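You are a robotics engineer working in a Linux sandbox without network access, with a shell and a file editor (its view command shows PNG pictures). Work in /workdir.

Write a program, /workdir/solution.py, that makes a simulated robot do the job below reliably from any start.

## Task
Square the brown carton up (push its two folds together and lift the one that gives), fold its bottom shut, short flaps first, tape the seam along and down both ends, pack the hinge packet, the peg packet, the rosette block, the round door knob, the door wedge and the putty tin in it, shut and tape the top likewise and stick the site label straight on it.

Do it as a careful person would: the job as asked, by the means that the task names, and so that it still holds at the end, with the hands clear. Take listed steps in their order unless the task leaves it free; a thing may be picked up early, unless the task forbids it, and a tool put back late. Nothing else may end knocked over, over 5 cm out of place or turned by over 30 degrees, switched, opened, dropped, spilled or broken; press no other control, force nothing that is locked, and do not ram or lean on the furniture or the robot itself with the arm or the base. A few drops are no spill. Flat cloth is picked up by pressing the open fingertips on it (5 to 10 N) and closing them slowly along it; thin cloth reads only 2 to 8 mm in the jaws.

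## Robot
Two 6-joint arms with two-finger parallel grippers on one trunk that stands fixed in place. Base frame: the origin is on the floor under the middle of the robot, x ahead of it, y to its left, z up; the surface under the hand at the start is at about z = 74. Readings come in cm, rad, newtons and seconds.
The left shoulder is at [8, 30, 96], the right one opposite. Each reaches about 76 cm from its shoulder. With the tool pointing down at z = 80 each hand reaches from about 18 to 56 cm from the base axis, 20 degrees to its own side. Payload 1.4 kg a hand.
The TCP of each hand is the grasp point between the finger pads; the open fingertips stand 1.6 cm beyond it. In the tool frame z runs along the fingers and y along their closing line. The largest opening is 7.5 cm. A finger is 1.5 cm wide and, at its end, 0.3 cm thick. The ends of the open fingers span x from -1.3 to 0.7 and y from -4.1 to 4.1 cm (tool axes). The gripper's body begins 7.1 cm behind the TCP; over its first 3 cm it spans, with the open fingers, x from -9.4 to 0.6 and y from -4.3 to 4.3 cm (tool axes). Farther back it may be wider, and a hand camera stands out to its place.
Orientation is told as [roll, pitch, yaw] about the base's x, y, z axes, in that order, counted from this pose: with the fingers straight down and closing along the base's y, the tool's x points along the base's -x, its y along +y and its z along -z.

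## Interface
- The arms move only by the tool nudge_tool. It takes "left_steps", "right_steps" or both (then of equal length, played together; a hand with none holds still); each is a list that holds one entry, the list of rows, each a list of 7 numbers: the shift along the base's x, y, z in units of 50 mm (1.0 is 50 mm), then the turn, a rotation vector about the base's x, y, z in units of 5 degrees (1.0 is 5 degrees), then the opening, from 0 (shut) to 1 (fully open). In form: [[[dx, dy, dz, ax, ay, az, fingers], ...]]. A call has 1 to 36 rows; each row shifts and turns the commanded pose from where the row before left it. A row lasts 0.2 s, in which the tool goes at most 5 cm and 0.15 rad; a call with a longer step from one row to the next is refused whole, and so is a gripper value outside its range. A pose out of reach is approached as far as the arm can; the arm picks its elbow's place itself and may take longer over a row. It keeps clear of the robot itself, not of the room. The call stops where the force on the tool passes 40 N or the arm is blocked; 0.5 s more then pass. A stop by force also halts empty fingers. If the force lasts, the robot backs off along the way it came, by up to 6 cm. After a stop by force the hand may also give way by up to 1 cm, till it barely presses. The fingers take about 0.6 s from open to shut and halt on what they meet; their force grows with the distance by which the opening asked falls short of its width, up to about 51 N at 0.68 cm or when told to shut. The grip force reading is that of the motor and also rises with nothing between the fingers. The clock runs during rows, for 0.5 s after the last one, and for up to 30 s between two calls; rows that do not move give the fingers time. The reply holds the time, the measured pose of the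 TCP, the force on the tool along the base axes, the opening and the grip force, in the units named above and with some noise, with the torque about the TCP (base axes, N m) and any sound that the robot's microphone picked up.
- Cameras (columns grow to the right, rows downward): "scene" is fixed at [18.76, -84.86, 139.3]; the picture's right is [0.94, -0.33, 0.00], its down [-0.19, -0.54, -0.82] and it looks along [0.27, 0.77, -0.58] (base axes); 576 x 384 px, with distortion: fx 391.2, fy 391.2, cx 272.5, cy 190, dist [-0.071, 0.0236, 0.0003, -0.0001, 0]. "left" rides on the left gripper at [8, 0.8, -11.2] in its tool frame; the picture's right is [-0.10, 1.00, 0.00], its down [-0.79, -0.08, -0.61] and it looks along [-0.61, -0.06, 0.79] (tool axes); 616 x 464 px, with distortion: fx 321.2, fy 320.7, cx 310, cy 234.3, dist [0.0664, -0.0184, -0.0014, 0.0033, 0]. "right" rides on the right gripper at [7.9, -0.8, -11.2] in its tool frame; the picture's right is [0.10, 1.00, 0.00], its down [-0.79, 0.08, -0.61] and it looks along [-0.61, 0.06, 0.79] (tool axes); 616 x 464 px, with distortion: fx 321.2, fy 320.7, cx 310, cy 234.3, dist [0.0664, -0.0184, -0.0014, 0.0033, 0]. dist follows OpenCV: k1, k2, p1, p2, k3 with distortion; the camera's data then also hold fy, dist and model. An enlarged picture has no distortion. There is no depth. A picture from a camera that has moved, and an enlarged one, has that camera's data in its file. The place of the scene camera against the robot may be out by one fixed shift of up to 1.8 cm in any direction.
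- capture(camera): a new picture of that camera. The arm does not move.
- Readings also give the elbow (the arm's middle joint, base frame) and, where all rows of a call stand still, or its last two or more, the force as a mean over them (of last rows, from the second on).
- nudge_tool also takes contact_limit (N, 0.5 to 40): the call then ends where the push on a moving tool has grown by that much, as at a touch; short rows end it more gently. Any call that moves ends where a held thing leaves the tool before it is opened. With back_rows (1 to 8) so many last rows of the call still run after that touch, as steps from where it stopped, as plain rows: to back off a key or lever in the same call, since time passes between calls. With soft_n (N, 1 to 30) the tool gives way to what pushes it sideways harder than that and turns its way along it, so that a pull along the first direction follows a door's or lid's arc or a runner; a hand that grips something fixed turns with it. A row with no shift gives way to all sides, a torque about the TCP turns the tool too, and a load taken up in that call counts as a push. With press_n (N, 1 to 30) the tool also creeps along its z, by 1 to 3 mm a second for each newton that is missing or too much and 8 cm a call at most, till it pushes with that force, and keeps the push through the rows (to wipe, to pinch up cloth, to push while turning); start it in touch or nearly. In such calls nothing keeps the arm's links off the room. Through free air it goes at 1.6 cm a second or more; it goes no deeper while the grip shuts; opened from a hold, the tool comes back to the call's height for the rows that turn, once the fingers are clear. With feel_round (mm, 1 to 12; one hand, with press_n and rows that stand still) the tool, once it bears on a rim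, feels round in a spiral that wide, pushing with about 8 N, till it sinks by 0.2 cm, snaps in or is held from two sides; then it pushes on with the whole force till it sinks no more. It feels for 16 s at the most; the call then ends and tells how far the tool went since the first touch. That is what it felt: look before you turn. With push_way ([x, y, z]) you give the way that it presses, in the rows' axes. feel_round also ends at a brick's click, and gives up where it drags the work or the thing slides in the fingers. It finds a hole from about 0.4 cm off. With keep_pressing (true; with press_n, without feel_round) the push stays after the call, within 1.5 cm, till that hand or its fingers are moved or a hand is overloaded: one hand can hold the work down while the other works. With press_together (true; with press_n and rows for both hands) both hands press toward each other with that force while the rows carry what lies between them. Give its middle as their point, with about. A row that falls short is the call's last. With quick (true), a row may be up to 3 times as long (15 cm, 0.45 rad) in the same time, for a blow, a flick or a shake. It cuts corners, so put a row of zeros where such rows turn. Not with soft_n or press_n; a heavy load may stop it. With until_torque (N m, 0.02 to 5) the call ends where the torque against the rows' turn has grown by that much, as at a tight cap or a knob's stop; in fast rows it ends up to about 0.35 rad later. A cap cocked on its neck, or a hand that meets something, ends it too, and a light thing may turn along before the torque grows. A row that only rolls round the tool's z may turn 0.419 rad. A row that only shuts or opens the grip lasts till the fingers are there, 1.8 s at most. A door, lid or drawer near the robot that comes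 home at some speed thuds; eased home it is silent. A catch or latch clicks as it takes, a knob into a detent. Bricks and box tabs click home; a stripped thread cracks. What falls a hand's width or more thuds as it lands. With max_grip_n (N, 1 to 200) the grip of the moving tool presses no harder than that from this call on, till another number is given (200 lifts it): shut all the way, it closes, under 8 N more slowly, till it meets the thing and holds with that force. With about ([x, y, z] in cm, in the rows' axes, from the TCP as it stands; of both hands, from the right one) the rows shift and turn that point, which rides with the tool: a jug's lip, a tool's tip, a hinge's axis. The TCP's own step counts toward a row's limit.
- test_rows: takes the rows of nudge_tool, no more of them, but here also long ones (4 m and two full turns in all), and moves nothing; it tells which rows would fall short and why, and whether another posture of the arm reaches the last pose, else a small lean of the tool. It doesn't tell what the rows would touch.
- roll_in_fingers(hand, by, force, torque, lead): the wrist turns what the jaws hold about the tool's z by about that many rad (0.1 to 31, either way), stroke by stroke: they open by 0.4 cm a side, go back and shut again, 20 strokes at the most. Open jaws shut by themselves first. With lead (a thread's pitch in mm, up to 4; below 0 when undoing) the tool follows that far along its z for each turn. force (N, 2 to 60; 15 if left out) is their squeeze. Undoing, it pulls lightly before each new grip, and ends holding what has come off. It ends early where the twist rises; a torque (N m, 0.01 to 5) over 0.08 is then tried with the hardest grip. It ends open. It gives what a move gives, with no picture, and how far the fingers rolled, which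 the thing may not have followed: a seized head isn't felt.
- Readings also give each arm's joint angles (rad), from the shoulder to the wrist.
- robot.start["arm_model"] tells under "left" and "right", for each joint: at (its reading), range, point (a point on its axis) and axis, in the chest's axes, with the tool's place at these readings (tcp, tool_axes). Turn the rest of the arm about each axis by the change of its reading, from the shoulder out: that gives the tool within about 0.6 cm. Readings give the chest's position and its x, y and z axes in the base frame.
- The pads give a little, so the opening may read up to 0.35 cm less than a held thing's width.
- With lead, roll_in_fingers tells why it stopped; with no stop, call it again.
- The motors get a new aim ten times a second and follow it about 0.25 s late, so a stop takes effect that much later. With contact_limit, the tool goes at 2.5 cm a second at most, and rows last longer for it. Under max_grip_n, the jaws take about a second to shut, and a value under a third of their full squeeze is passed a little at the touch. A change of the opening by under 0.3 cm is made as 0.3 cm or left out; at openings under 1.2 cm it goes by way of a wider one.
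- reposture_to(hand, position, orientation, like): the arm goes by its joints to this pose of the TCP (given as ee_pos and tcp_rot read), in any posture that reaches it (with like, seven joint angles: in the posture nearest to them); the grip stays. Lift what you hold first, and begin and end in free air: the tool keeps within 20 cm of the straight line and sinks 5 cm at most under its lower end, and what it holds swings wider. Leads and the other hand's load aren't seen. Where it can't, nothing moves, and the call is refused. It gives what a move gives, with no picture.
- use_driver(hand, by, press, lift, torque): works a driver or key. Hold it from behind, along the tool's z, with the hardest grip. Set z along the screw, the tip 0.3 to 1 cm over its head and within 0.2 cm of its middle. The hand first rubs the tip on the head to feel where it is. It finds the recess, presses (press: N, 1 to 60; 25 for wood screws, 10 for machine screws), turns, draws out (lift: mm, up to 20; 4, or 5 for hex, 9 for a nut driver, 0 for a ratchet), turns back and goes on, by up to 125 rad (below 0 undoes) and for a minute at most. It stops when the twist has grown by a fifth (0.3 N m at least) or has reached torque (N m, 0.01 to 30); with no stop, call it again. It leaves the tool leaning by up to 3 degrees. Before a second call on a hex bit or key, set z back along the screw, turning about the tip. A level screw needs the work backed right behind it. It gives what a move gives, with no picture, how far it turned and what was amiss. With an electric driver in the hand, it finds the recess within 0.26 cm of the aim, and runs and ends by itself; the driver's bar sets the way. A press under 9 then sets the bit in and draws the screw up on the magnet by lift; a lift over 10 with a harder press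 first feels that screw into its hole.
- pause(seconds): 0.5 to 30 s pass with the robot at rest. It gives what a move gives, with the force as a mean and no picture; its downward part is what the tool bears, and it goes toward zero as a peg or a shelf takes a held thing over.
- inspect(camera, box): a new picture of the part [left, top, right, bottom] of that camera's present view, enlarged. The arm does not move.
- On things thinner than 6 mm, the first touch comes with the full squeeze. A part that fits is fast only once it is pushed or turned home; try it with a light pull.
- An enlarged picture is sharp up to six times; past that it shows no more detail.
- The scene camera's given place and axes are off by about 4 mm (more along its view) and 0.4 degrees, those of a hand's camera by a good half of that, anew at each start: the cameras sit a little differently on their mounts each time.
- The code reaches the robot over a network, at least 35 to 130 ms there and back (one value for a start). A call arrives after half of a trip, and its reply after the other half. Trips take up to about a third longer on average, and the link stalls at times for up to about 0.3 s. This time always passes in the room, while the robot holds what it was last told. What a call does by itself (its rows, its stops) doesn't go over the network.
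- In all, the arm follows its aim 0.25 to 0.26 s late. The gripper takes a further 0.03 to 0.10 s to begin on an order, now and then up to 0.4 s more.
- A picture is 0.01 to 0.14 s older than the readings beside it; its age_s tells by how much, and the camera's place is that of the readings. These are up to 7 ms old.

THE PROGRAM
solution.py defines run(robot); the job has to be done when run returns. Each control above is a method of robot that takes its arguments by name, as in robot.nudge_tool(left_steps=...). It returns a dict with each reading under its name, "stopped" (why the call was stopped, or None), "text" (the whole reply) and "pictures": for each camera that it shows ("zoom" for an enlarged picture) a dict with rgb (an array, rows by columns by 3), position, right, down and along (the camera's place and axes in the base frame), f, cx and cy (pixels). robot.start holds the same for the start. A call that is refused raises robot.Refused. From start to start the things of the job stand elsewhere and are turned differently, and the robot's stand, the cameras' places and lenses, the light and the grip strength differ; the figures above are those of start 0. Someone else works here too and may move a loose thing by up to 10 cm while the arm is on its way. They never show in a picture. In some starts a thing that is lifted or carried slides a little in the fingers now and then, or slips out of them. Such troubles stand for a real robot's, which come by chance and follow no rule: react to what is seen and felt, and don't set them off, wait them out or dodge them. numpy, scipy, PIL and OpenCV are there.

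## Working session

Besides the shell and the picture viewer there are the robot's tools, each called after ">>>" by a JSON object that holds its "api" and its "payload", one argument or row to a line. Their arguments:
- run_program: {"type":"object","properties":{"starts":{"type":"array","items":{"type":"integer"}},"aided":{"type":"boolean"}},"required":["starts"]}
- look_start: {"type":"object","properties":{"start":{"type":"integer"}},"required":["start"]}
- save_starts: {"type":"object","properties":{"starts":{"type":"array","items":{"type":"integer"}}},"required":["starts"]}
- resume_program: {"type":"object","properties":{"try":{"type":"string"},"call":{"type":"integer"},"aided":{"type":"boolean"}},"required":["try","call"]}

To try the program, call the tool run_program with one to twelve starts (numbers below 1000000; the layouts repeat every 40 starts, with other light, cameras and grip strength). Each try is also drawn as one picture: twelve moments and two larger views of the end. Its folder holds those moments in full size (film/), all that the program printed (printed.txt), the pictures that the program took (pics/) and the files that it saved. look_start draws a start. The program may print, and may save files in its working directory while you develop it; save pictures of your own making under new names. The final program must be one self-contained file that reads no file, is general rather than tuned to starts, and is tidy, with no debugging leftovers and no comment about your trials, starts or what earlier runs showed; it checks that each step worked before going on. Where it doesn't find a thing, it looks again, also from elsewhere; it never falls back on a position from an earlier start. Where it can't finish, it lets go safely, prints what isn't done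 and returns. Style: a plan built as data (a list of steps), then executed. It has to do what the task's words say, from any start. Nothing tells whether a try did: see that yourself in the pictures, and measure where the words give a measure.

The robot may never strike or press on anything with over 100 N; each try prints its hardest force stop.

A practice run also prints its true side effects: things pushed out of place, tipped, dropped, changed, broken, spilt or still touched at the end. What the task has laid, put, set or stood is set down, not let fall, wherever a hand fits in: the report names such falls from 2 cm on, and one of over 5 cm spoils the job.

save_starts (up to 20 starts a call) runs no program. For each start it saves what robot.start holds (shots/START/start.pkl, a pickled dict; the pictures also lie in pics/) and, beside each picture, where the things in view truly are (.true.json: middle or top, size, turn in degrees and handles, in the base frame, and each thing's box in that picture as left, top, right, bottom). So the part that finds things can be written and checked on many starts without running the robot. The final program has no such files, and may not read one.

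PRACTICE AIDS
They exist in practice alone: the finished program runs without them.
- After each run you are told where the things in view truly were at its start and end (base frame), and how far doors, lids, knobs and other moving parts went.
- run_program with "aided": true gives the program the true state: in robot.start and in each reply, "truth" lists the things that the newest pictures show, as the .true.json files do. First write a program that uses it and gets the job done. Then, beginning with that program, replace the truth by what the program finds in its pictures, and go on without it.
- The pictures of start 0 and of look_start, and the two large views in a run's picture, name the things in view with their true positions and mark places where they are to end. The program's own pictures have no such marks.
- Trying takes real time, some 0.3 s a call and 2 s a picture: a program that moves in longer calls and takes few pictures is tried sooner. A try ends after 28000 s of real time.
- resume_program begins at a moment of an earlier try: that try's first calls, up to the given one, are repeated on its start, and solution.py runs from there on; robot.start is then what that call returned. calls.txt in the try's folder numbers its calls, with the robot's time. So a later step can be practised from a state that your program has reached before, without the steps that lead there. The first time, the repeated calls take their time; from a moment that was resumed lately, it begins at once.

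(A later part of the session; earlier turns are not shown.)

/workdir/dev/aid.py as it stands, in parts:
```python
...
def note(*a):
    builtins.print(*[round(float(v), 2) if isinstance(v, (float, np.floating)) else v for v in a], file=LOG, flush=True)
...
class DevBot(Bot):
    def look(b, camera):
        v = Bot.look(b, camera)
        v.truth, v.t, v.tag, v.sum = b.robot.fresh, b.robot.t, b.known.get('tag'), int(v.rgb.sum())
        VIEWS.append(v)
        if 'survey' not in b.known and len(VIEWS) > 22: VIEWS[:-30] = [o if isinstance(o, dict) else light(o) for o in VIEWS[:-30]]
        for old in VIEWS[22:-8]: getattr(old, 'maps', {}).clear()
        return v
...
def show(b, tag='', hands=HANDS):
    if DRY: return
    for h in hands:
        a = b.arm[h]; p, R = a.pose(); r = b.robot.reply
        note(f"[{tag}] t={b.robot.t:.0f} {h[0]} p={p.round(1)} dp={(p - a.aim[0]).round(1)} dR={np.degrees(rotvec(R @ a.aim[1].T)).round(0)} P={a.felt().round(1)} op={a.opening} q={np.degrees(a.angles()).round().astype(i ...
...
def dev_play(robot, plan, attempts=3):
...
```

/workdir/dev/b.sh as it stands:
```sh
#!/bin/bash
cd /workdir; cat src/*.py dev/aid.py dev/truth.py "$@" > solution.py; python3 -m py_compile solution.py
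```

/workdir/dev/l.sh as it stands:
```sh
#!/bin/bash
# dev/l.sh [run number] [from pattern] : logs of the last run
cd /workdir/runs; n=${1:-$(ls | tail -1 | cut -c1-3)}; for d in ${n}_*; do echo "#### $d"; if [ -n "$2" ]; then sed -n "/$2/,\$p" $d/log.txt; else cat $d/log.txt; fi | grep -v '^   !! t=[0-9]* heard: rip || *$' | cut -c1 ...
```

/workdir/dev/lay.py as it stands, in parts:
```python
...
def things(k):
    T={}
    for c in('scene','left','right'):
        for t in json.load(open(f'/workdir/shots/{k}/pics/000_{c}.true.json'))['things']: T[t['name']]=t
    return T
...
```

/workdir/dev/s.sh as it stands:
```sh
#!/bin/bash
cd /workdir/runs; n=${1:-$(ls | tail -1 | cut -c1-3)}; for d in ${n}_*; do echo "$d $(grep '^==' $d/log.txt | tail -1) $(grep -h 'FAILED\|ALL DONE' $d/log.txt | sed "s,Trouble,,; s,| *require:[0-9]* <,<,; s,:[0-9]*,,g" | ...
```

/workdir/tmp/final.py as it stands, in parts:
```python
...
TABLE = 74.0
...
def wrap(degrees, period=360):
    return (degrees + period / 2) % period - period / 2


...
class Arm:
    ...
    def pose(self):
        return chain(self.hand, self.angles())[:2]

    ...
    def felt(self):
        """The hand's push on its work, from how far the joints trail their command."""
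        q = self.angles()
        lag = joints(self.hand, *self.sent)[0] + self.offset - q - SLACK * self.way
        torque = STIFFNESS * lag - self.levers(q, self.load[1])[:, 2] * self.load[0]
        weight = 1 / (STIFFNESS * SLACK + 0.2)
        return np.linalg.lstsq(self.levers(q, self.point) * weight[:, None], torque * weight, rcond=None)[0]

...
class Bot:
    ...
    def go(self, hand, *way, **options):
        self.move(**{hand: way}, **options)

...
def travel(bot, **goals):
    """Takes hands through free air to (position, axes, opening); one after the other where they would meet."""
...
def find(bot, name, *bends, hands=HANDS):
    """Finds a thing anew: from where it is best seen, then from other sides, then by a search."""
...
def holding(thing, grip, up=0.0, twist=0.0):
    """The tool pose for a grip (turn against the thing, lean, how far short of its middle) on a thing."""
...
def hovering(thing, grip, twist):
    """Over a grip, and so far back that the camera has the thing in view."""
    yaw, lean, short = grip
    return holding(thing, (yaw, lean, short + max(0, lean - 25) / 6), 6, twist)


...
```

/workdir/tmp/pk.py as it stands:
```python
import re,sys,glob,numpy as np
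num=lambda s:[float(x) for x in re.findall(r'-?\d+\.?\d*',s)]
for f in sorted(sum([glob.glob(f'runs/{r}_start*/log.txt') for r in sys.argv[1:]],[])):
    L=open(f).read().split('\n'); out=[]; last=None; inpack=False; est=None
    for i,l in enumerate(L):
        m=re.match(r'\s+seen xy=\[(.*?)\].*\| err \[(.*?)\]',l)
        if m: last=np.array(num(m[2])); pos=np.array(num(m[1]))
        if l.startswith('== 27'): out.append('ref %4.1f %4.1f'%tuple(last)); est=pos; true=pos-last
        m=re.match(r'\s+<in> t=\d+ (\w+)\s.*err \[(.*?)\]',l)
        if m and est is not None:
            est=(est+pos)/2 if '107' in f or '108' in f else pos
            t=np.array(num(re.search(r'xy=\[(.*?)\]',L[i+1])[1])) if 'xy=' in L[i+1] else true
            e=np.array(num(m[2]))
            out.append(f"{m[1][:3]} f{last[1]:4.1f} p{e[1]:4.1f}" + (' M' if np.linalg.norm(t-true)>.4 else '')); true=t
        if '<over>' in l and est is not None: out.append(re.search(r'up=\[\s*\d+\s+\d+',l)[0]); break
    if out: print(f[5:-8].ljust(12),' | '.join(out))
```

```bash
cd /workdir; dev/s.sh; python3 tmp/pk.py 111
```

```text
111_start82 == 57 let_go t=1407.8 call=701 cpu=0 mb=486 FAILED in 22 lay_tape t=506 call=240 ('the tape does not stick')  | lay_tape
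ALL DONE
111_start87 == 57 let_go t=1533.3 call=837 cpu=0 mb=513 FAILED in 5 square_up t=229 call=149 ('the fingertip does not find the edge of the lower flap')  | press_ledge < square_up
FAILED in 30 pack_one t=810 call=437 ('the hinge packet has slipped from the fingers')  | lose < send < send < move < travel < approach < put_in < pac
FAILED in 31 pack_one t=918 call=510 ('the rosette block is not in the fingers')  < require_hold < take < put_in < pack_one
FAILED in 31 pack_one t=948 call=530 ('the rosette block is not in the fingers')  < require_hold < take < put_in < pack_one
ALL DONE
111_start89 == 57 let_go t=1533.8 call=785 cpu=0 mb=507 FAILED in 31 pack_one t=756 call=375 ('the peg packet has slipped from the fingers')  | lose < send < send < move < travel < approach < put_in < pack_
FAILED in 38 fetch_gun t=1045 call=537 ('the gun has slipped from the fingers')  | lose < send < send < move < go < take_gun < fetch_gun
ALL DONE
111_start90 == 57 let_go t=1391.6 call=715 cpu=0 mb=515 FAILED in 28 pack_one t=563 call=267 ('the hinge packet has slipped from the fingers')  | lose < send < send < move < travel < approach < put_in < pac
ALL DONE
111_start91 == 57 let_go t=1312.8 call=636 cpu=0 mb=503 FAILED in 9 fold_long_flaps t=268 call=125 ('a move was stopped')  | send < send < move < go < fold_long_flaps
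ALL DONE
111_start94 == 57 let_go t=1294.5 call=629 cpu=0 mb=489 ALL DONE
111_start95 == 57 let_go t=1326.7 call=625 cpu=0 mb=484 FAILED in 56 press_label t=1264 call=598 Doubt('the label is not straight')  < press_label
ALL DONE
111_start99 == 57 let_go t=1549.5 call=806 cpu=0 mb=466 FAILED in 22 lay_tape t=481 call=246 ('the tape does not stick')  | lay_tape
FAILED in 29 pack_one t=747 call=367 ('the rosette block is not in the fingers')  < require_hold < take < put_in < pack_one
FAILED in 29 pack_one t=788 call=393 ('the rosette block has slipped from the fingers')  | lose < send < send < move < travel < approach < put_in < pa
ALL DONE
111_start82  ref -0.2  0.1 | ros f 0.1 p 0.2 | hin f-0.1 p-0.3 | doo f-0.2 p 0.8 | peg f 0.1 p 0.7 | rou f 0.2 p 0.2 | put f 0.0 p-0.1 | up=[152 141
111_start87  ref -0.1  0.0 | doo f-0.0 p 0.2 | peg f 0.3 p 0.6 | hin f-0.0 p 0.4 | ros f-0.4 p 0.0 | put f-0.2 p 0.1 | rou f 0.0 p-0.9 | up=[151 141
111_start89  ref -0.1  0.1 | hin f 0.7 p-0.2 | ros f-0.1 p 0.3 | doo f-0.1 p 0.1 | peg f 0.1 p 0.4 | rou f 0.1 p-0.3 | put f-0.1 p-0.2 | up=[153 141
111_start90  ref -0.1 -0.2 | hin f-0.1 p 0.1 | ros f-0.1 p 0.2 | doo f-0.1 p 0.5 | peg f-0.1 p 0.7 | put f-0.1 p-0.2 | rou f-0.1 p-0.8 | up=[154 141
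111_start91  ref  0.1 -0.1 | hin f-0.1 p 0.4 | ros f-0.1 p 0.5 | doo f 0.0 p 0.2 | peg f 0.3 p 0.5 | rou f-0.3 p-0.4 | put f-0.4 p-0.0 | up=[154 141
111_start94  ref  0.0 -0.1 | ros f-0.2 p 0.1 | doo f-0.2 p-0.2 M | hin f 0.0 p 0.0 | peg f 0.2 p 0.6 | rou f-0.2 p 0.1 | put f-0.2 p 0.3 | up=[153 141
111_start95  ref  0.1 -0.1 | hin f 0.1 p-0.1 | ros f-0.6 p 0.2 | doo f-0.2 p 0.3 | peg f-0.0 p 0.6 | rou f-0.2 p-0.3 | put f-0.0 p-0.7 | up=[150 141
111_start99  ref -0.0  0.1 | hin f-0.0 p-0.5 | ros f-0.0 p-0.5 | doo f 0.0 p-0.1 M | peg f-0.1 p 0.6 | put f 0.1 p-0.5 | rou f 0.0 p-0.4 | up=[154 141
```

```bash
cd /workdir/runs; for s in 87 89 90 99; do echo "### $s"; grep -B7 -A8 "FAILED in [0-9]* pack_one" 111_start$s/log.txt | grep -v "^\[fail\|seen xy" | cut -c1-175; done
```

```text
### 87
== 29 pack_one t=791.0 call=424 cpu=5 mb=513
put in hinge packet (0, 10, -1.3)
   seen hinge packet [51.  40.2] 4 m=0.14[ 0.89  0.89 25.21] | err [0.1 0.2] 0
[low] t=804 l p=[52.5 40.3 76.1] dp=[ 0.2  0.  -0.1] dR=[-0. -0.  0.] P=[0.1 0.1 0.2] op=7.48 q=[-12  58  68  44  89  -8] lag=[ 0  1 -1  1 -1  0]
   <shut> t=806 hinge  err [-0.1 -0.2] dz 0.0 yaw 0 tilt 0 op 4.76
   !! t=810 heard: thud | stopped in row 8 (left hand): the held thing left the tool; the commanded pose is now the measured one || stopped in row 8 (left hand): the held thin
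FAILED in 30 pack_one t=810 call=437 Trouble('the hinge packet has slipped from the fingers')  | lose:313 < send:293 < send:2435 < move:338 < travel:837 < approach:1201 < put_
   seen hinge packet [51.5 38.5] -5 m=0.07[  0.31   0.81 140.43] | err [-0.5 -0.1] -1
== -1 recover t=858.5 call=471 cpu=8 mb=513
put in hinge packet (0, 10, -1.3)
   seen hinge packet [52.2 38.9] -3 m=0.14[ 0.88  0.9  25.16] | err [0.2 0.3] 1
--
put in rosette block (0, 50, 0.0)
   seen rosette block [61.4 30.1] 5 m=0.11[ 0.78  0.74 18.75] | err [0.5 0.1] 1
   seen rosette block [60.3 29.9] 6 m=0.11[ 0.69  0.85 28.11] | err [-0.5 -0. ] 1
   seen rosette block [61.1 29.8] 5 m=0.11[ 0.81  0.73 19.41] | err [ 0.3 -0.2] 1
[low] t=916 l p=[61.  29.5 76.4] dp=[ 0.3 -0.2  0.3] dR=[ 0. -1. -0.] P=[ 0.5  0.3 -0.4] op=7.45 q=[  2  49 102 -21  95   4] lag=[ 0  1  0 -1 -1 -1]
   <shut> t=918 roset  err [-0.1 -0.6] dz 0.0 yaw -9 tilt 0 op 0.0
FAILED in 31 pack_one t=918 call=510 Trouble('the rosette block is not in the fingers')  | require:38 < require_hold:1951 < take:1968 < put_in:2023 < pack_one:2103
== -1 recover t=931.3 call=517 cpu=2 mb=513
put in rosette block (0, 45, 0.0)
   seen rosette block [61.8 29.4] -2 m=0.12[ 0.81  0.75 19.76] | err [0.8 0.3] 1
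[low] t=946 l p=[61.8 29.2 76.5] dp=[ 0.5 -0.2  0.4] dR=[ 0. -1. -0.] P=[ 0.7  0.2 -0.8] op=7.48 q=[  1  51  94 -10  89  -1] lag=[ 0  1 -1 -1  0 -1]
   <shut> t=948 roset  err [-1.7  0.1] dz 0.0 yaw 0 tilt 0 op 0.0
FAILED in 31 pack_one t=948 call=530 Trouble('the rosette block is not in the fingers')  | require:38 < require_hold:1951 < take:1968 < put_in:2023 < pack_one:2103
== -1 recover t=961.1 call=537 cpu=2 mb=513
put in rosette block (0, 50, 0.0)
   seen rosette block [59.8 29.5] 1 m=0.12[ 0.84  0.81 19.58] | err [0.8 0.2] 0
   seen rosette block [58.9 29.2] 1 m=0.11[ 0.71  0.82 22.27] | err [-0.1 -0. ] 0
### 89
   <shut> t=729 peg p  err [ 0.2 -0.4] dz 0.0 yaw 9 tilt 0 op 4.33
   <down> t=738 peg p  err [ 0.3 -0.1] dz 0.1 yaw -5 tilt 1 op 4.29
put in peg packet (0, 10, -1.9500000000000002)
   seen peg packet [50.6 41.9] 10 m=0.13[ 0.87  0.85 18.88] | err [-0.1  0.1] -0
[low] t=749 l p=[52.2 42.4 75.9] dp=[-0.2  0.2 -0.3] dR=[ 0.  0. -0.] P=[ 0.1 -0.1  0.7] op=7.49 q=[-15  59  66  45  89  -5] lag=[ 0 -2  1  1  1 -1]
   <shut> t=751 peg p  err [-0.1 -0.3] dz 0.0 yaw -1 tilt 0 op 4.1
   !! t=756 heard: thud | stopped in row 11 (left hand): the held thing left the tool; the commanded pose is now the measured one || stopped in row 11 (left hand): the held th
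FAILED in 31 pack_one t=756 call=375 Trouble('the peg packet has slipped from the fingers')  | lose:313 < send:293 < send:2435 < move:338 < travel:837 < approach:1201 < put_in
   seen peg packet [56.3 34. ] -43 m=0.08[  0.54   0.62 136.44] | err [-0.1  0.2] 1
== -1 recover t=804.0 call=409 cpu=8 mb=505
set by peg packet (0, 20, 0.0) 0 [51.82 34.01 75.7 ] 5
   seen peg packet [56.6 34. ] -44 m=0.11[ 0.74  0.72 23.51] | err [0.2 0.2] 1
### 90
== 27 stand_up t=542.4 call=253 cpu=2 mb=515
put in hinge packet (0, 0, 0.0)
   seen hinge packet [37.3 33.6] 12 m=0.13[ 0.9   0.85 25.36] | err [-0.1  0.3] 0
[low] t=557 l p=[37.3 33.7 76.1] dp=[ 0.   0.1 -0. ] dR=[-0. -0. -0.] P=[0.4 0.4 1.8] op=7.51 q=[ -7  36 111  33  90   5] lag=[-1  1  1 -1 -1 -1]
   <shut> t=559 hinge  err [-0.  -0.3] dz 0.0 yaw 0 tilt 0 op 4.76
   !! t=563 heard: thud | stopped in row 7 (left hand): the held thing left the tool; the commanded pose is now the measured one || stopped in row 7 (left hand): the held thin
FAILED in 28 pack_one t=563 call=267 Trouble('the hinge packet has slipped from the fingers')  | lose:313 < send:293 < send:2435 < move:338 < travel:837 < approach:1201 < put_
   seen hinge packet [37.7 33.7] 10 m=0.09[ 0.54  0.81 54.75] | err [-0.4  0.3] -1
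== -1 recover t=610.6 call=301 cpu=7 mb=515
put in hinge packet (0, 5, 0.0)
   seen hinge packet [38.1 33.8] 11 m=0.13[ 0.86  0.82 25.17] | err [-0.   0.4] 0
### 99
   <in> t=731 xy=[38.8  0.6] yaw=1 skew=2 up=[-2  0  1  2] lo=[90 90 90 90] op 5.77 7.49
== 28 pack_one t=730.8 call=357 cpu=36 mb=466
put in rosette block (0, 40, 0.0)
   seen rosette block [50.  45.6] 43 m=0.12[ 0.84  0.75 20.3 ] | err [0.3 0.5] -1
[low] t=745 l p=[49.7 45.3 76.1] dp=[-0.1  0.  -0.1] dR=[ 0.  0. -0.] P=[-1.7 -1.6  4.3] op=7.49 q=[-15  39 113  -9 107  21] lag=[ 1  0  1 -1  1  0]
   <shut> t=747 roset  err [1.4 8.9] dz 0.0 yaw 8 tilt 0 op 0.0
FAILED in 29 pack_one t=747 call=367 Trouble('the rosette block is not in the fingers')  | require:38 < require_hold:1951 < take:1968 < put_in:2023 < pack_one:2103
== -1 recover t=760.1 call=374 cpu=2 mb=466
put in rosette block (0, 45, 0.0)
   seen rosette block [52.3 55.9] 51 m=0.09[ 0.53  0.75 14.97] | err [0.9 1.5] 1
   seen rosette block [51.4 54.7] 51 m=0.13[ 0.84  0.87 29.62] | err [0.  0.2] 0
put in rosette block (270, 45, 0.0)
   seen rosette block [51.6 54.7] 50 m=0.11[ 0.72  0.86 10.14] | err [0.2 0.3] -0
[low] t=784 l p=[51.7 55.  76.3] dp=[ 0.4 -0.   0.2] dR=[ 0. -1. -0.] P=[-0.3 -0.2  0.7] op=7.49 q=[-38  60  69  39  46 -73] lag=[ 0  0  0 -1  0  1]
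   <shut> t=786 roset  err [0.1 0.2] dz 0.0 yaw 1 tilt 0 op 5.46
   !! t=788 stopped in row 1 (left hand): the held thing left the tool; the commanded pose is now the measured one || stopped in row 1 (left hand): the held thing left the too
FAILED in 29 pack_one t=788 call=393 Trouble('the rosette block has slipped from the fingers')  | lose:313 < send:293 < send:2435 < move:338 < travel:837 < approach:1201 < put
   seen rosette block [52.8 53.4] -41 m=0.09[ 0.45  0.84 93.59] | err [-0.1  0.1] 1
== -1 recover t=834.2 call=428 cpu=5 mb=466
put in rosette block (0, 40, 0.0)
   seen rosette block [53.1 53.6] -42 m=0.11[ 0.84  0.63 13.72] | err [0.2 0.3] -1
```

```bash
cd /workdir; grep "^==" runs/111_start87/log.txt | sed -n 24,34p; cat > dev/x3.py <<'EOF'
def probe(bot):
    name = 'rosette block'; find(bot, name, hands=['left'])
    for grip in ((0, 50, 0), (0, 45, 0), (0, 30, 0), (0, 10, 0)):
        thing = bot.things[name]; thing.yaw = wrap(thing.yaw, 90)
        travel(bot, left=(*hovering(thing, grip, 0), 1))
        bot.go('left', holding(thing, grip, 6), holding(thing, grip, 3), settle=2)
        bot.go('left', holding(thing, grip, 0), step=1, settle=1); show(bot, 'low', ['left']); bot.look('left'); bot.robot.capture(camera='scene')
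        for up in (-0.5, -1, -1.5, -2, -3):
            bot.go('left', holding(thing, grip, up), step=0.5, rest=1); p, R = bot.left.pose()
            note(grip, up, 'lowest', (p + 1.6 * R[:, 2] + 0.6 * R[:, 0])[2] - TABLE, bot.left.felt().round(1), bot.robot.reply['left_contact_force'])
        bot.look('left')
        bot.go('left', holding(thing, grip, 6))
    raise Stop
def run(robot): dev_play(robot, [('x', [(always, probe)] * 40)], 1)
EOF
dev/b.sh dev/x3.py
```

```text
== 24 lay_gun_by t=636.5 call=351 cpu=0 mb=513
== 25 check_strip t=646.7 call=353 cpu=2 mb=513
== 26 lay_over t=672.6 call=365 cpu=3 mb=513
== 27 stand_up t=698.8 call=377 cpu=3 mb=513
== 28 pack_one t=748.9 call=402 cpu=5 mb=513
== 29 pack_one t=791.0 call=424 cpu=5 mb=513
== -1 recover t=858.5 call=471 cpu=8 mb=513
== 30 pack_one t=894.5 call=494 cpu=5 mb=513
== -1 recover t=931.3 call=517 cpu=2 mb=513
== -1 recover t=961.1 call=537 cpu=2 mb=513
== 31 pack_one t=1004.6 call=565 cpu=5 mb=513
```

>>> {"api": "resume_program", "payload": {
  "try": "111_start87",
  "call": 494,
  "aided": true
}}

```text
start 87: the program ran to its end; ended at 944 s after 49 calls; force stops 0; side effects: none; picture: runs/112_start87/film.png
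truly, at the start (base frame, cm): brown carton middle [38.5, 24.0, 74.2], turned -90.0 degrees; hinge packet middle [50.3, 41.2, 75.4], turned 5.0 degrees; brown carton inside top [34.0, 24.0, 82.8], turned -90.0 degrees; peg packet middle [27.4, 49.8, 75.7], turned -84.0 degrees; rosette block middle [57.2, 30.5, 75.2], turned 14.0 degrees; round door knob middle [58.5, 55.0, 75.9], turned -109.0 degrees; door wedge middle [28.2, 61.7, 75.5], turned 146.0 degrees; putty tin middle [37.0, 43.8, 75.7], turned 153.0 degrees; site label middle [37.0, -30.0, 81.5], turned -90.0 degrees; brown carton back bottom flap middle [29.1, 7.0, 75.2], turned to 0.0 degrees (shut 90.0, open 0.0); brown carton back wall middle [38.5, 7.0, 75.2], turned to 178.0 degrees (shut 90.0, open 0.0); brown carton left bottom flap middle [29.5, 27.5, 74.9], turned to 0.0 degrees (shut 90.0, open 0.0); brown carton front bottom flap middle [29.1, 24.0, 74.2], turned to 0.0 degrees (shut 90.0, open 0.0); brown carton left wall middle [38.5, 27.5, 74.9], turned to 2.0 degrees (shut 90.0, open 0.0); brown carton back top flap middle [47.9, 7.0, 75.2], turned to 0.0 degrees (shut 90.0, open 0.0); blue tape gun middle [40.9, -15.3, 76.9], turned 5.0 degrees
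truly, at the end (base frame, cm): brown carton middle [31.5, -0.2, 79.2], turned 91.0 degrees; hinge packet middle [36.7, 1.3, 76.0], turned -85.0 degrees; brown carton inside top [40.2, 0.0, 74.8], turned 91.0 degrees; peg packet middle [43.8, 1.2, 76.3], turned 90.0 degrees; rosette block middle [60.4, 31.2, 75.2], turned 7.0 degrees; round door knob middle [58.5, 55.0, 75.9], turned -109.0 degrees; door wedge middle [44.6, -7.2, 76.2], turned -87.0 degrees; putty tin middle [37.0, 43.8, 75.7], turned 153.0 degrees; site label middle [37.0, -30.0, 81.5], turned -90.0 degrees; brown carton left top flap middle [40.5, -11.9, 88.2], turned to 0.8 degrees (shut 90.0, open 0.0); carton leaflet middle [77.4, 15.0, 87.3], turned -90.0 degrees; brown carton front top flap middle [31.6, -0.2, 88.6], turned to 0.4 degrees (shut 90.0, open 0.0); brown carton right top flap middle [39.9, 12.6, 88.2], turned to -1.4 degrees (shut 90.0, open 0.0); brown carton right wall middle [40.0, 12.4, 79.2], turned to 88.0 degrees (shut 90.0, open 0.0); brown carton left wall middle [40.5, -11.9, 79.2], turned to 88.0 degrees (shut 90.0, open 0.0); label feeder middle [39.6, -30.0, 77.7], turned -90.0 degrees
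truly, parts that move: brown carton back bottom flap turns from 90 (shut) to 0 (open) degrees: 0 at the start, -1.6 to 90.5 on the way, 90.3 at the end; brown carton back wall turns from 90 (shut) to 0 (open) degrees: 178 at the start, 45 to 178 on the way, 92 at the end; brown carton left bottom flap turns from 90 (shut) to 0 (open) degrees: 0 at the start, -1.1 to 162.7 on the way, 90 at the end; brown carton front bottom flap turns from 90 (shut) to 0 (open) degrees: 0 at the start, -1.5 to 90.4 on the way, 90.3 at the end; brown carton left wall turns from 90 (shut) to 0 (open) degrees: 2 at the start, 2 to 135 on the way, 88 at the end; brown carton back top flap turns from 90 (shut) to 0 (open) degrees: 0 at the start, -1 to 4 on the way, 1.1 at the end; brown carton left top flap turns from 90 (shut) to 0 (open) degrees: 0 at the start, 0 to 1.3 on the way, 0.8 at the end; brown carton front top flap turns from 90 (shut) to 0 (open) degrees: 0 at the start, -0.9 to 2 on the way, 0.4 at the end
```

```bash
cd /workdir; W=200 dev/l.sh; ls runs/112_start87/pics | head -40; cd runs; grep -h "heard: thud\|left the tool" 0[6-9]*/log.txt 1*/log.txt | grep -c . ; for f in 09*/log.txt 1*/log.txt; do grep -H -B4 "has slipped" $f | grep "<shut>\|<taken>\|slipped" | sed "s,Trouble,,; s,:[0-9]* , ,g; s,/log.txt,,; s,| lose.*move,,; s,err.*,," | cut -c1-170; done
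```

```text
#### 112_start87
resumed /workdir/runs/111_start87/index.pkl 894.5 1.03 pack_one
   seen rosette block [61.6 29.7] 6 m=0.12[ 0.75  0.9  28.28] | err [ 0.8 -0.1] 0
[low] t=908 l p=[61.4 30.  76.4] dp=[0.3 0.3 0.3] dR=[ 1. -1.  0.] P=[ 0.8 -0.5 -0.7] op=7.51 q=[  2  50 100 -21  96   4] lag=[ 0  1  0 -1  1  0]
(0, 50, 0) -0.5 lowest 0.34 [ 1.3 -0.6 -1. ] [-1.2, -0.2, 0.9]
(0, 50, 0) -1 lowest -0.17 [ 1.9 -0.6 -1.5] [-4.4, 0.2, 1.3]
(0, 50, 0) -1.5 lowest -0.38 [ 0.7 -0.7 -0.8] [-2.2, -0.1, 2.2]
(0, 50, 0) -2 lowest -0.84 [ 1.  -0.7 -1.1] [-3.3, -0.5, 2.5]
(0, 50, 0) -3 lowest -1.13 [ 3.8 -0.6 -4.2] [-8.6, -0.6, 7.0]
[low] t=921 l p=[61.5 29.6 76.4] dp=[ 0.3 -0.1  0.3] dR=[ 0. -1.  0.] P=[ 0.4 -0.1 -0.4] op=7.51 q=[  2  50  94 -10  96   5] lag=[ 0  1 -2  1  1  1]
(0, 45, 0) -0.5 lowest 0.48 [ 1.5 -0.  -1.3] [-3.7, -0.2, 1.0]
(0, 45, 0) -1 lowest -0.07 [ 1.3 -0.1 -1.1] [-3.3, 0.1, 1.5]
(0, 45, 0) -1.5 lowest -0.54 [ 1.4 -0.1 -1.2] [-3.6, 0.0, 1.3]
(0, 45, 0) -2 lowest -1.05 [ 1.4 -0.  -1.2] [-2.9, -0.1, 2.1]
(0, 45, 0) -3 lowest -1.16 [ 5.2  0.1 -5.7] [-8.5, 0.1, 7.4]
[low] t=935 l p=[61.2 29.8 76.1] dp=[-0.1  0.1 -0.1] dR=[ 0.  0. -0.] P=[ 0.3 -0.4  0.6] op=7.51 q=[ 1 58 72 21 93  5] lag=[0 2 0 1 0 0]
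(0, 30, 0) -0.5 lowest -0.1 [ 0.4 -0.5  0.5] [-2.0, 0.1, 1.6]
(0, 30, 0) -1 lowest -0.3 [ 0.2 -0.5  0.2] [-0.1, -0.6, 0.8]
(0, 30, 0) -1.5 lowest -0.79 [ 0.1 -0.5  0.2] [0.8, 0.3, 1.8]
(0, 30, 0) -2 lowest -1.08 [ 0.4 -0.5 -0.4] [0.2, -0.6, 2.9]
(0, 30, 0) -3 lowest -1.14 [ 2.9 -0.5 -4.2] [-3.2, -0.6, 7.2]
FAILED in 31 probe t=944 call=542 Trouble('the left hand cannot reach [60. 30. 82.]')  | require:38 < solve:350 < solve:2444 < move:330 < go:370 < probe:2598
[fail] t=944 l p=[59.4 29.9 82.5] dp=[0.9 0.1 0.9] dR=[ 0. -3. -1.] P=[-0.5 -0.4 -1.5] op=7.51 q=[ 0 76 17 74 91  5] lag=[ 0  2 -1  2  0  1]
[fail] t=944 r p=[ 25.4 -20.6 103. ] dp=[-0.4  0.  -0.1] dR=[ 0. -0. -0.] P=[ 0.1 -0.6  1. ] op=7.48 q=[ 17 -28 116  65  71 -33] lag=[0 0 0 0 1 0]
GAVE UP x Trouble('the left hand cannot reach [60. 30. 82.]')
545_left.json
545_left.png
553_left.json
553_left.png
554_scene.json
554_scene.png
560_left.json
560_left.png
568_left.json
568_left.png
569_scene.json
569_scene.png
575_left.json
575_left.png
583_left.json
583_left.png
584_scene.json
584_scene.png
590_left.json
590_left.png
593_scene.json
593_scene.png
18
092_start3:FAILED in 11 lay_tape t=363 ('the tape gun has slipped from the fingers')  | require < lay_tape:1714
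092_start9-   <taken> t=284  centre 
092_start9:FAILED in 11 lay_tape t=294 ('the tape gun has slipped from the fingers')  | require < lay_tape:1714
093_start5-   <shut> t=715 hinge  
093_start5:FAILED in 31 pack_one t=717 call=330 ('the hinge packet has slipped from the fingers')   < travel < approach < put_in < pack_one:2050
097_start9:FAILED in 13 probe t=320 call=160 ('the gun has slipped from the fingers')   < go < probe:2532
097_start9:GAVE UP x ('the gun has slipped from the fingers')
101_start13-   <taken> t=960  centre 
101_start13:FAILED in 39 lay_tape t=968 call=420 ('the gun has slipped from the fingers')   < travel < lay_tape:1799
111_start87-   <shut> t=806 hinge  
111_start87:FAILED in 30 pack_one t=810 call=437 ('the hinge packet has slipped from the fingers')   < travel < approach < put_in < pack_one:2103
111_start89-   <shut> t=751 peg p  
111_start89:FAILED in 31 pack_one t=756 call=375 ('the peg packet has slipped from the fingers')   < travel < approach < put_in < pack_one:2103
111_start89-   <taken> t=1043  centre 
111_start89:FAILED in 38 fetch_gun t=1045 call=537 ('the gun has slipped from the fingers')   < go < take_gun < fetch_gun:1724
111_start90-   <shut> t=559 hinge  
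111_start90:FAILED in 28 pack_one t=563 call=267 ('the hinge packet has slipped from the fingers')   < travel < approach < put_in < pack_one:2103
111_start99-   <shut> t=786 roset  
111_start99:FAILED in 29 pack_one t=788 call=393 ('the rosette block has slipped from the fingers')   < travel < approach < put_in < pack_one:2103
```

```bash
cd /workdir; cat src/b_calib.py; head -40 runs/111_start87/log.txt | cut -c1-200
```

```text
# ---------------------------------------------------------------- pictures

FINGER_OUTLINE = np.array([(0, 464), (40, 340), (200, 170), (245, 170), (250, 335), (375, 335), (375, 160),
                           (425, 160), (616, 330), (616, 464)])


class View:
    """A picture from a hand, with the place and axes of its camera."""

    def __init__(self, camera, picture, arms):
        self.camera, self.rgb, self.table = camera, np.ascontiguousarray(picture['rgb']), arms[camera].table
        self.lens = np.array([[picture['f'], 0, picture['cx']], [0, picture.get('fy', picture['f']), picture['cy']],
                              [0, 0, 1.0]])
        self.distortion = np.array(picture.get('dist', np.zeros(5)), float)
        axes = np.column_stack([picture[k] for k in ('right', 'down', 'along')])
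        self.given = (np.array(picture['position'], float), Rotation.from_matrix(axes).as_matrix())
        self.eye, self.axes = self.given
        self.read = joints(camera, *arms[camera].read_at)[0]
        self.arms = {h: (arm.angles(), arm.opening) for h, arm in arms.items()}
        self.free = np.full(self.rgb.shape[:2], 255, np.uint8)
        self.maps = {}
        cv2.fillPoly(self.free, [FINGER_OUTLINE], 0)
        self.correct(arms[camera].offset, arms[camera].mount)
        self.hide_arms()

    def hide_arms(self):
        for hand, (q, opening) in self.arms.items():
            spheres = body(hand, q, opening)
            if hand == self.camera:
                spheres = spheres[np.r_[:2 * len(FINGER) * (opening < 7), -18:0]]
            for ball in spheres:
                ray = ball[:3] - self.eye
                aside = frame(ray, self.axes[:, 0] + 0.01)[:, :2] @ [cos(line(0, 330, 12)), sin(line(0, 330, 12))]
                rim = self.project(ball[:3] + (ball[3] + 0.5) * aside.T)
                rim = rim[np.isfinite(rim[:, 0])]
                if len(rim) > 2:
                    cv2.fillConvexPoly(self.free, cv2.convexHull(np.int32(rim)), 0)

    def blurred(self, kind, width, pixels):
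        """At the pixels: the picture's edges, or its likeness to a paint, blurred over a width."""
        if kind not in self.maps:
            self.maps[kind] = [edge_field(self) if kind == 'edges' else
                               likeness(cv2.GaussianBlur(tones(self.rgb), (0, 0), 1) - self.table, kind) * (self.free > 0)]
            self.maps[kind] += [cv2.pyrDown(self.maps[kind][0])]
            self.maps[kind] += [cv2.pyrDown(self.maps[kind][1])]
        coarse = int(np.clip(np.log2(width / 1.5), 0, 2))
        image = cv2.GaussianBlur(self.maps[kind][coarse], (0, 0), width / 2 ** coarse)
        return cv2.remap(image, np.ascontiguousarray(pixels / 2 ** coarse), None, cv2.INTER_LINEAR)

    def correct(self, offset, mount):
        """Sets the camera right; returns how it shifts and turns with each joint's offset and with its mount."""
        p0, R0 = chain(self.camera, self.read)[:2]
        p, R, points, ways = chain(self.camera, self.read + offset)
        eye, axes = p + R @ R0.T @ (self.given[0] - p0), R @ R0.T @ self.given[1]
        self.eye, self.axes = eye + axes @ mount[:3], spin(axes @ mount[3:]) @ axes
        return np.hstack([np.vstack([np.cross(ways, eye - points).T, ways.T]), np.kron(np.eye(2), axes)])

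    def project(self, points):
        d = (np.asarray(points, float) - self.eye) @ self.axes
        depth = np.where(d[..., 2] > 0.5, d[..., 2], np.nan)
        x, y = d[..., 0] / depth, d[..., 1] / depth
        k1, k2, p1, p2, _ = self.distortion
        r = np.where(x * x + y * y < 2.0, x * x + y * y, np.nan)
        gain = 1 + r * (k1 + r * k2)
        x, y = x * gain + 2 * p1 * x * y + p2 * (r + 2 * x * x), y * gain + p1 * (r + 2 * y * y) + 2 * p2 * x * y
        return np.stack([self.lens[0, 0] * x + self.lens[0, 2], self.lens[1, 1] * y + self.lens[1, 2]], -1)

    def sample(self, image, points):
        """The image's values at a two-dimensional array of points; 0 outside the picture."""
        pixels = np.nan_to_num(self.project(points), nan=-9).astype(np.float32)
        return cv2.remap(image, pixels[..., 0], pixels[..., 1], cv2.INTER_LINEAR)


def sheet(xs, ys, z):
    """A level grid of points; rows run along x."""
    return np.stack(np.broadcast_arrays(xs[:, None], ys[None, :], float(z)), -1)


# ---------------------------------------------------------------- calibration

OFFSET_SPREAD = np.radians([1.5, 1.0, 1.0, 3.0, 2.0, 2.0])


def features(view, cell=0.1):
    """Distinct spots of a picture, described as they look from straight above."""
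    grid = sheet(np.arange(20, 90, cell), np.arange(-65, 70, cell), TABLE + 1.5)
    image = view.sample(cv2.cvtColor(view.rgb, cv2.COLOR_RGB2GRAY), grid)
    valid = cv2.erode((view.sample(view.free, grid) > 250).astype(np.uint8), np.ones((9, 9), np.uint8))
    left, top, width, height = cv2.boundingRect(valid)
    part = np.s_[top:top + height, left:left + width]
    spots, looks = cv2.SIFT_create(1500, contrastThreshold=0.015).detectAndCompute(image[part], valid[part])
    if len(spots) < 2:
        return None
    places = grid[top, left] + np.array([s.pt for s in spots]) @ np.array([Y, X]) * cell
    rays = (places - view.eye) @ view.axes
    return dict(places=places, looks=looks, rays=rays[:, :2] / rays[:, 2:], angles=np.array([s.angle for s in spots]))


def matches(a, b):
    """Index pairs of the spots that two pictures share."""
    cost = (a['looks'] ** 2).sum(1)[:, None] + (b['looks'] ** 2).sum(1) - 2 * a['looks'] @ b['looks'].T
    cost[np.abs(wrap(a['angles'][:, None] - b['angles'])) > 25] = 1e6
    cost[cdist(a['places'], b['places']) > 9] = 1e6
    two = np.argpartition(cost, 1, axis=1)[:, :2]
    i, j = np.arange(len(two)), two[:, 0]
    good = (cost[i, j] < 0.6 * cost[i, two[:, 1]]) & (cost[i, j] < 260 ** 2) & (cost.argmin(0)[j] == i)
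    pairs = np.column_stack([i, j])[good]
    if len(pairs) >= 8:
        _, fits = cv2.findHomography(a['places'][pairs[:, 0], :2], b['places'][pairs[:, 1], :2], cv2.RANSAC, 1.2)
        if fits is not None and fits.sum() >= 8:
            return pairs[fits.ravel() > 0]
    return pairs[:0]


def tracks(views):
    """For each sighting of a spot that several pictures share: picture, spot, ray and first guess of its place."""
    found = [(k, f) for k, f in enumerate(map(features, views)) if f]
    starts = np.cumsum([0] + [len(f['rays']) for _, f in found])
    links = np.vstack([matches(found[a][1], found[b][1]) + starts[[a, b]] for a in range(len(found)) for b in range(a)])
    spot = connected_components(coo_matrix((np.ones(len(links)), links.T), (starts[-1],) * 2), directed=False)[1]
    picture = np.repeat([k for k, _ in found], np.diff(starts))
    count = np.bincount(spot)
    once = np.bincount(np.unique(spot * len(views) + picture) // len(views)) == count
    use = ((count > 1) & once)[spot]
    rays, places = (np.vstack([f[key] for _, f in found])[use] for key in ('rays', 'places'))
    return picture[use], np.unique(spot[use], return_inverse=True)[1], rays, places


def summed(index, values):
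    total = np.zeros((index.max() + 1, *values.shape[1:]))
    np.add.at(total, index, values)
    return total


def adjust(views):
    """The joints' offsets and the cameras' mounts with which all pictures agree best (bundle adjustment).

    Each hand picture also gets a little play of its own, for the backlash of the joints.
    """
    picture, spot, rays, places = tracks(views)
    slots = np.array([12 * HANDS.index(view.camera) for view in views])
    spread = np.r_[np.tile(np.r_[OFFSET_SPREAD, 0.15, 0.15, 0.4, [0.003] * 3], 2), np.tile([0.05] * 3 + [0.0025] * 3, len(views))]
    points = summed(spot, places) / np.bincount(spot)[:, None]
    x = np.zeros(len(spread))
    play = x[24:].reshape(-1, 6)
    for round_ in range(30):
        moves = np.zeros((len(views), 6, len(x)))
        for k, (view, slot) in enumerate(zip(views, slots)):
            moves[k, :, slot:slot + 12] = view.correct(x[slot:slot + 6], x[slot + 6:slot + 12] + play[k])
            moves[k, :, 24 + 6 * k:30 + 6 * k] = moves[k, :, slot + 6:slot + 12]
        eyes, axes = np.array([v.eye for v in views])[picture], np.array([v.axes for v in views])[picture]
        away = points[spot] - eyes
        seen = np.einsum('kij,ki->kj', axes, away)
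        miss = (seen[:, :2] / seen[:, 2:] - rays) * 320
        weight = 1 / (1 + (norm(miss) / max(0.8, 20 * 0.7 ** round_)) ** 2)
        by_point = axes.transpose(0, 2, 1)[:, :2] - (seen[:, :2] / seen[:, 2:])[:, :, None] * axes[:, None, :, 2]
        by_point *= (320 / seen[:, 2:])[:, :, None]
        by_x = np.concatenate([-by_point, np.cross(by_point, away[:, None])], 2) @ moves[picture]
        weighted = (by_point * weight[:, None, None]).transpose(0, 2, 1)
        firm, pull, mixed = (summed(spot, weighted @ m) for m in (by_point, miss[:, :, None], by_x))
        firm[:, 2, 2] += max(1e-4, 0.3 * 0.5 ** round_)
        give = np.linalg.inv(firm + 1e-5 * np.eye(3))
        root = np.repeat(np.sqrt(weight), 2)
        flat, shared = by_x.reshape(-1, len(x)) * root[:, None], mixed.reshape(-1, len(x)).T
        normal = flat.T @ flat - shared @ (give @ mixed).reshape(-1, len(x)) + np.diag(spread ** -2)
        slope = flat.T @ (miss.ravel() * root) - shared @ (give @ pull).ravel() + x * spread ** -2
        change = -np.linalg.solve(normal, slope)
        points -= (give @ (pull + (mixed @ change)[..., None]))[..., 0]
        x += change
    agreeing = np.bincount(slots[picture][norm(miss) < 1.5] // 12, minlength=2)
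    return x[:24].reshape(2, 2, 6), agreeing.min()


SURVEY = [(25, 30, 65, 70, 105, 35), (25, -10, 100, 70, 85, 75), (-25, 15, 115, 65, 45, 95), (10, 10, 125, 10, 55, 75),
          (25, 35, 85, 70, 125, -65), (-20, 25, 60, 75, 85, -90), (20, 20, 75, 75, 75, -70),
          (25, -15, 120, 55, 80, -95), (-20, -5, 125, 40, 90, -45), (-40, 10, 80, 65, 85, -25), (-45, -5, 95, 82, 90, -45)]
REST = (-25, -15, 115, 65, 90, -20)
ASIDE = (-50, -15, 115, 65, 90, -20)


def posture(hand, degrees):
    return chain(hand, np.radians(degrees))[:2]


def to_posture(bot, degrees, opening=1.0):
    bot.both(lambda h: [(*pose, opening) for pose in swing(h, bot.arm[h].aim, posture(h, degrees), 3)],
             step=4.5, turn_step=0.14, rest=1)


def calibrate(bot):
    """Looks over the table from many postures and finds from the pictures what the readings are off by."""
    views = []
    to_posture(bot, REST)
    for degrees in SURVEY:
        to_posture(bot, degrees)
        views += [bot.look(h) for h in HANDS]
    found, agreeing = adjust(views)
    require(agreeing > 150, 'the pictures of the table do not fit together')
    for arm, (offset, mount) in zip(bot.arm.values(), found):
        own = [view for view in views if view.camera == arm.hand]
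        arm.offset, arm.mount, arm.table = offset, mount, table_tones(own)
        arm.aim = arm.pose()
        for view in own:
            view.table = arm.table
    bot.known['survey'] = views
    to_posture(bot, REST)
== 0 calibrate t=53.4 call=35 cpu=9 mb=304
tf [-0.23 -0.08 -1.22] edges [ 19. -50.  74.]
   seen xy=[38.6 14.6] yaw=-1 skew=-88 up=[0 0 0 0] m=0.11[  0.58   0.97 627.64] | err [0. 0.] 0 sk 0 fl [0 0 0 0] lo [0 0 0 0]
== 1 take_stock t=53.4 call=35 cpu=44 mb=388
   seen gun [ 40.3 -15.9] 3 m=0.10[ 0.61  0.81 55.87] | err [-0.   0.4] -1
park 5.0 [ 54.88 -36.57  76.9 ] 54
   seen gun [ 40.6 -15.9] 5 m=0.07[ 0.33  0.78 40.03] | err [0.3 0.3] 1
   <taken> t=96  centre err [-0.4 -0.1  0. ] rot [-0.  1. -0.]
   <over> t=103  centre err [-0.6  0.1 -0. ] rot [-0.  2. -0.]
   <laid>  off [ 0.7 -0.7  0. ] yaw 0.78 tilt 0
== 2 park_gun t=107.1 call=51 cpu=2 mb=425
== 3 clear_work_place t=107.1 call=51 cpu=0 mb=425
   seen xy=[38.8 15.1] yaw=-2 skew=-88 up=[0 0 0 0] m=0.10[  0.45   0.98 109.9 ] | err [0.2 0.6] -1 sk 0 fl [0 0 0 0] lo [0 0 0 0]
[low] t=115 l p=[39.3 37.5 75.7] dp=[-0.3 -0.  -0.1] dR=[-0.  1.  0.] P=[ 0.3 -0.2  1. ] op=5.98 q=[ -15   35  112   39   71 -107] lag=[ 0 -2  1  1 -1 -1]
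[far] t=119 l p=[38.9 29.6 75.9] dp=[ 0.1 -0.2  0.1] dR=[-0. -0.  0.] P=[-0.1  0.2  0.6] op=5.98 q=[ -2  31 119  30  70 -92] lag=[ 0  1 -1 -1 -1  0]
   <far> t=119 xy=[38.8 13.5] yaw=-1 skew=-88 up=[0 0 0 0] lo=[0 0 0 0] op 5.98 5.27
   seen xy=[38.7 13.5] yaw=-1 skew=-88 up=[0 0 0 0] m=0.10[  0.46   0.97 261.24] | err [-0. -0.] -0 sk 0 fl [0 0 0 0] lo [0 0 0 0]
   seen xy=[38.9 14.5] yaw=0 skew=-88 up=[0 0 0 0] m=0.10[  0.4    0.97 114.22] | err [0.1 1. ] 1 sk 0 fl [0 0 0 0] lo [0 0 0 0]
[low] t=133 l p=[38.8 36.8 75.8] dp=[-0.  -0.1  0. ] dR=[-0. -0.  0.] P=[ 0.1 -0.2  0.7] op=5.98 q=[ -14   34  115   37   71 -106] lag=[ 0 -1  1 -1 -1  1]
[far] t=135 l p=[38.8 30.1 75.8] dp=[-0.1 -0.   0. ] dR=[-0. -0. -0.] P=[ 0.  -0.3  0.7] op=5.98 q=[ -3  31 119  31  70 -94] lag=[ 1 -1  1 -1 -1  1]
   <far> t=135 xy=[38.8 12.6] yaw=-0 skew=-88 up=[0 0 0 0] lo=[0 0 0 0] op 5.98 7.48
   seen xy=[38.4 12.6] yaw=0 skew=-88 up=[0 0 0 0] m=0.10[  0.47   0.97 251.1 ] | err [-0.4  0. ] 1 sk 0 fl [0 0 0 0] lo [0 0 0 0]
   seen xy=[38.8 13.5] yaw=0 skew=-88 up=[0 0 0 0] m=0.10[  0.47   0.94 113.21] | err [-0.   0.9] 0 sk 0 fl [0 0 0 0] lo [0 0 0 0]
[low] t=147 l p=[38.4 35.6 75.7] dp=[-0.4 -0.2 -0.1] dR=[-0.  1. -1.] P=[0.2 0.4 1.2] op=5.98 q=[ -12   33  116   36   70 -104] lag=[ 0 -2  1  0  1  0]
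[far] t=150 l p=[39.  30.  75.9] dp=[ 0.3 -0.1  0.1] dR=[-0. -1.  0.] P=[-0.3  0.2  0.5] op=5.98 q=[ -3  31 119  30  70 -93] lag=[ 0 -1 -1 -1 -1  1]
   <far> t=150 xy=[39.  11.3] yaw=0 skew=-88 up=[0 0 0 0] lo=[0 0 0 0] op 5.98 7.48
   seen xy=[38.5 11.2] yaw=1 skew=-88 up=[0 0 0 0] m=0.10[  0.46   0.96 246.11] | err [-0.5 -0.1] 1 sk 0 fl [0 0 0 0] lo [0 0 0 0]
   !! t=158 left hand out of reach, approached as far as the arm can: row 10 (row 10: the arm would meet the robot's body; short by 0.6 cm and 0.017 rad) || 
   !! t=158 left hand out of reach, approached as far as the arm can: row 1 (row 1: the arm would meet the robot's body; short by 0.4 cm and 0.017 rad) || 
   !! t=159 left hand out of reach, approached as far as the arm can: row 1 (row 1: the arm would meet the robot's body; short by 0.7 cm and 0.017 rad) || 
   !! t=160 left hand out of reach, approached as far as the arm can: row 1 (row 1: the arm would meet the robot's body; short by 0.7 cm and 0.017 rad) || 
   !! t=161 left hand out of reach, approached as far as the arm can: row 1 (row 1: the arm would meet the robot's body; short by 0.6 cm and 0.017 rad) || 
   !! REFUSED reposture_to it found no way there; nothing moved
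   seen xy=[39.  11.2] yaw=-0 skew=-88 up=[0 0 0 0] m=0.14[ 0.81  0.97 55.41] | err [-0. -0.] -0 sk 0 fl [0 0 0 0] lo [0 0 0 0]
   !! t=163 left hand out of reach, approached as far as the arm can: row 1 (row 1: the arm would meet the robot's body; short by 0.7 cm and 0.017 rad) || 
[low] t=167 l p=[23.6 11.7 75.8] dp=[-0.2  0.4 -0.2] dR=[0. 1. 0.] P=[ 1.8  0.6 -4.8] op=0.0 q=[ 56  24 135  18  96 -34] lag=[-1  1  1  0 -1 -1]
[far] t=170 l p=[31.  11.3 76. ] dp=[ 0.   0.1 -0. ] dR=[0. 0. 0.] P=[ 1.9  1.3 -4.8] op=0.0 q=[ 45  30 123  22  96 -44] lag=[-1  1 -1  0  1 -2]
   <far> t=170 xy=[44.8 12.2] yaw=5 skew=-88 up=[0 0 0 0] lo=[0 0 0 0] op 0.0 7.48
   seen xy=[44.6 12.3] yaw=5 skew=-88 up=[0 0 0 0] m=0.11[  0.52   0.98 239.94] | err [-0.2  0.1] -0 sk 0 fl [0 0 0 0] lo [0 0 0 0]
   seen xy=[44.1 13. ] yaw=3 skew=-88 up=[0 0 0 0] m=0.10[  0.41   0.98 105.87] | err [-0.7  0.8] -1 sk 0 fl [0 0 0 0] lo [0 0 0 0]
```

```bash
cd /workdir/runs; for d in 107* 111*; do echo "$d $(grep -h '^ledge\|^pressed\|^low' $d/log.txt | tr '\n' ' ' | cut -c1-200)"; done
```

```text
107_start42 low -0.31 23.18 ledge -0.11 0.77 pressed 0.26 
107_start43 low -0.64 15.29 ledge -0.24 0.61 pressed 0.27 
107_start47 low -0.38 15.1 ledge -0.46 0.64 pressed 0.25 
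107_start48 low -0.64 1.26 ledge -0.2 0.68 pressed 0.29 
107_start49 low -0.02 11.63 ledge -0.11 0.74 pressed 0.25 
107_start51 low -0.39 13.63 ledge -0.25 0.79 pressed 0.25 
107_start52 low -0.66 4.79 ledge -0.26 0.85 pressed 0.28 
107_start53 low -0.08 13.27 ledge 0.14 0.97 pressed 0.28 
111_start82 low -0.15 17.55 ledge 0.04 0.63 pressed 0.3 
111_start87 low -0.56 15.8 ledge -0.36 0.65 pressed 0.01 ledge -0.36 0.85 pressed 0.77 ledge -0.36 0.63 pressed -0.26 ledge -0.36 0.91 pressed 0.77 low -0.51 16.09 ledge -0.53 0.48 pressed 0.13 
111_start89 low -0.08 11.64 ledge -0.1 0.68 pressed 0.28 
111_start90 low -0.09 9.04 ledge 0.03 0.89 pressed 0.27 
111_start91 low -0.35 13.13 ledge -0.21 0.78 pressed 0.2 
111_start94 low -0.78 14.69 ledge -0.6 1.18 pressed 1.02 ledge -0.6 0.61 pressed 0.24 
111_start95 low -0.33 0.84 ledge -0.19 0.64 pressed 0.26 
111_start99 low -0.52 7.73 ledge -0.22 0.65 pressed 0.25 
```

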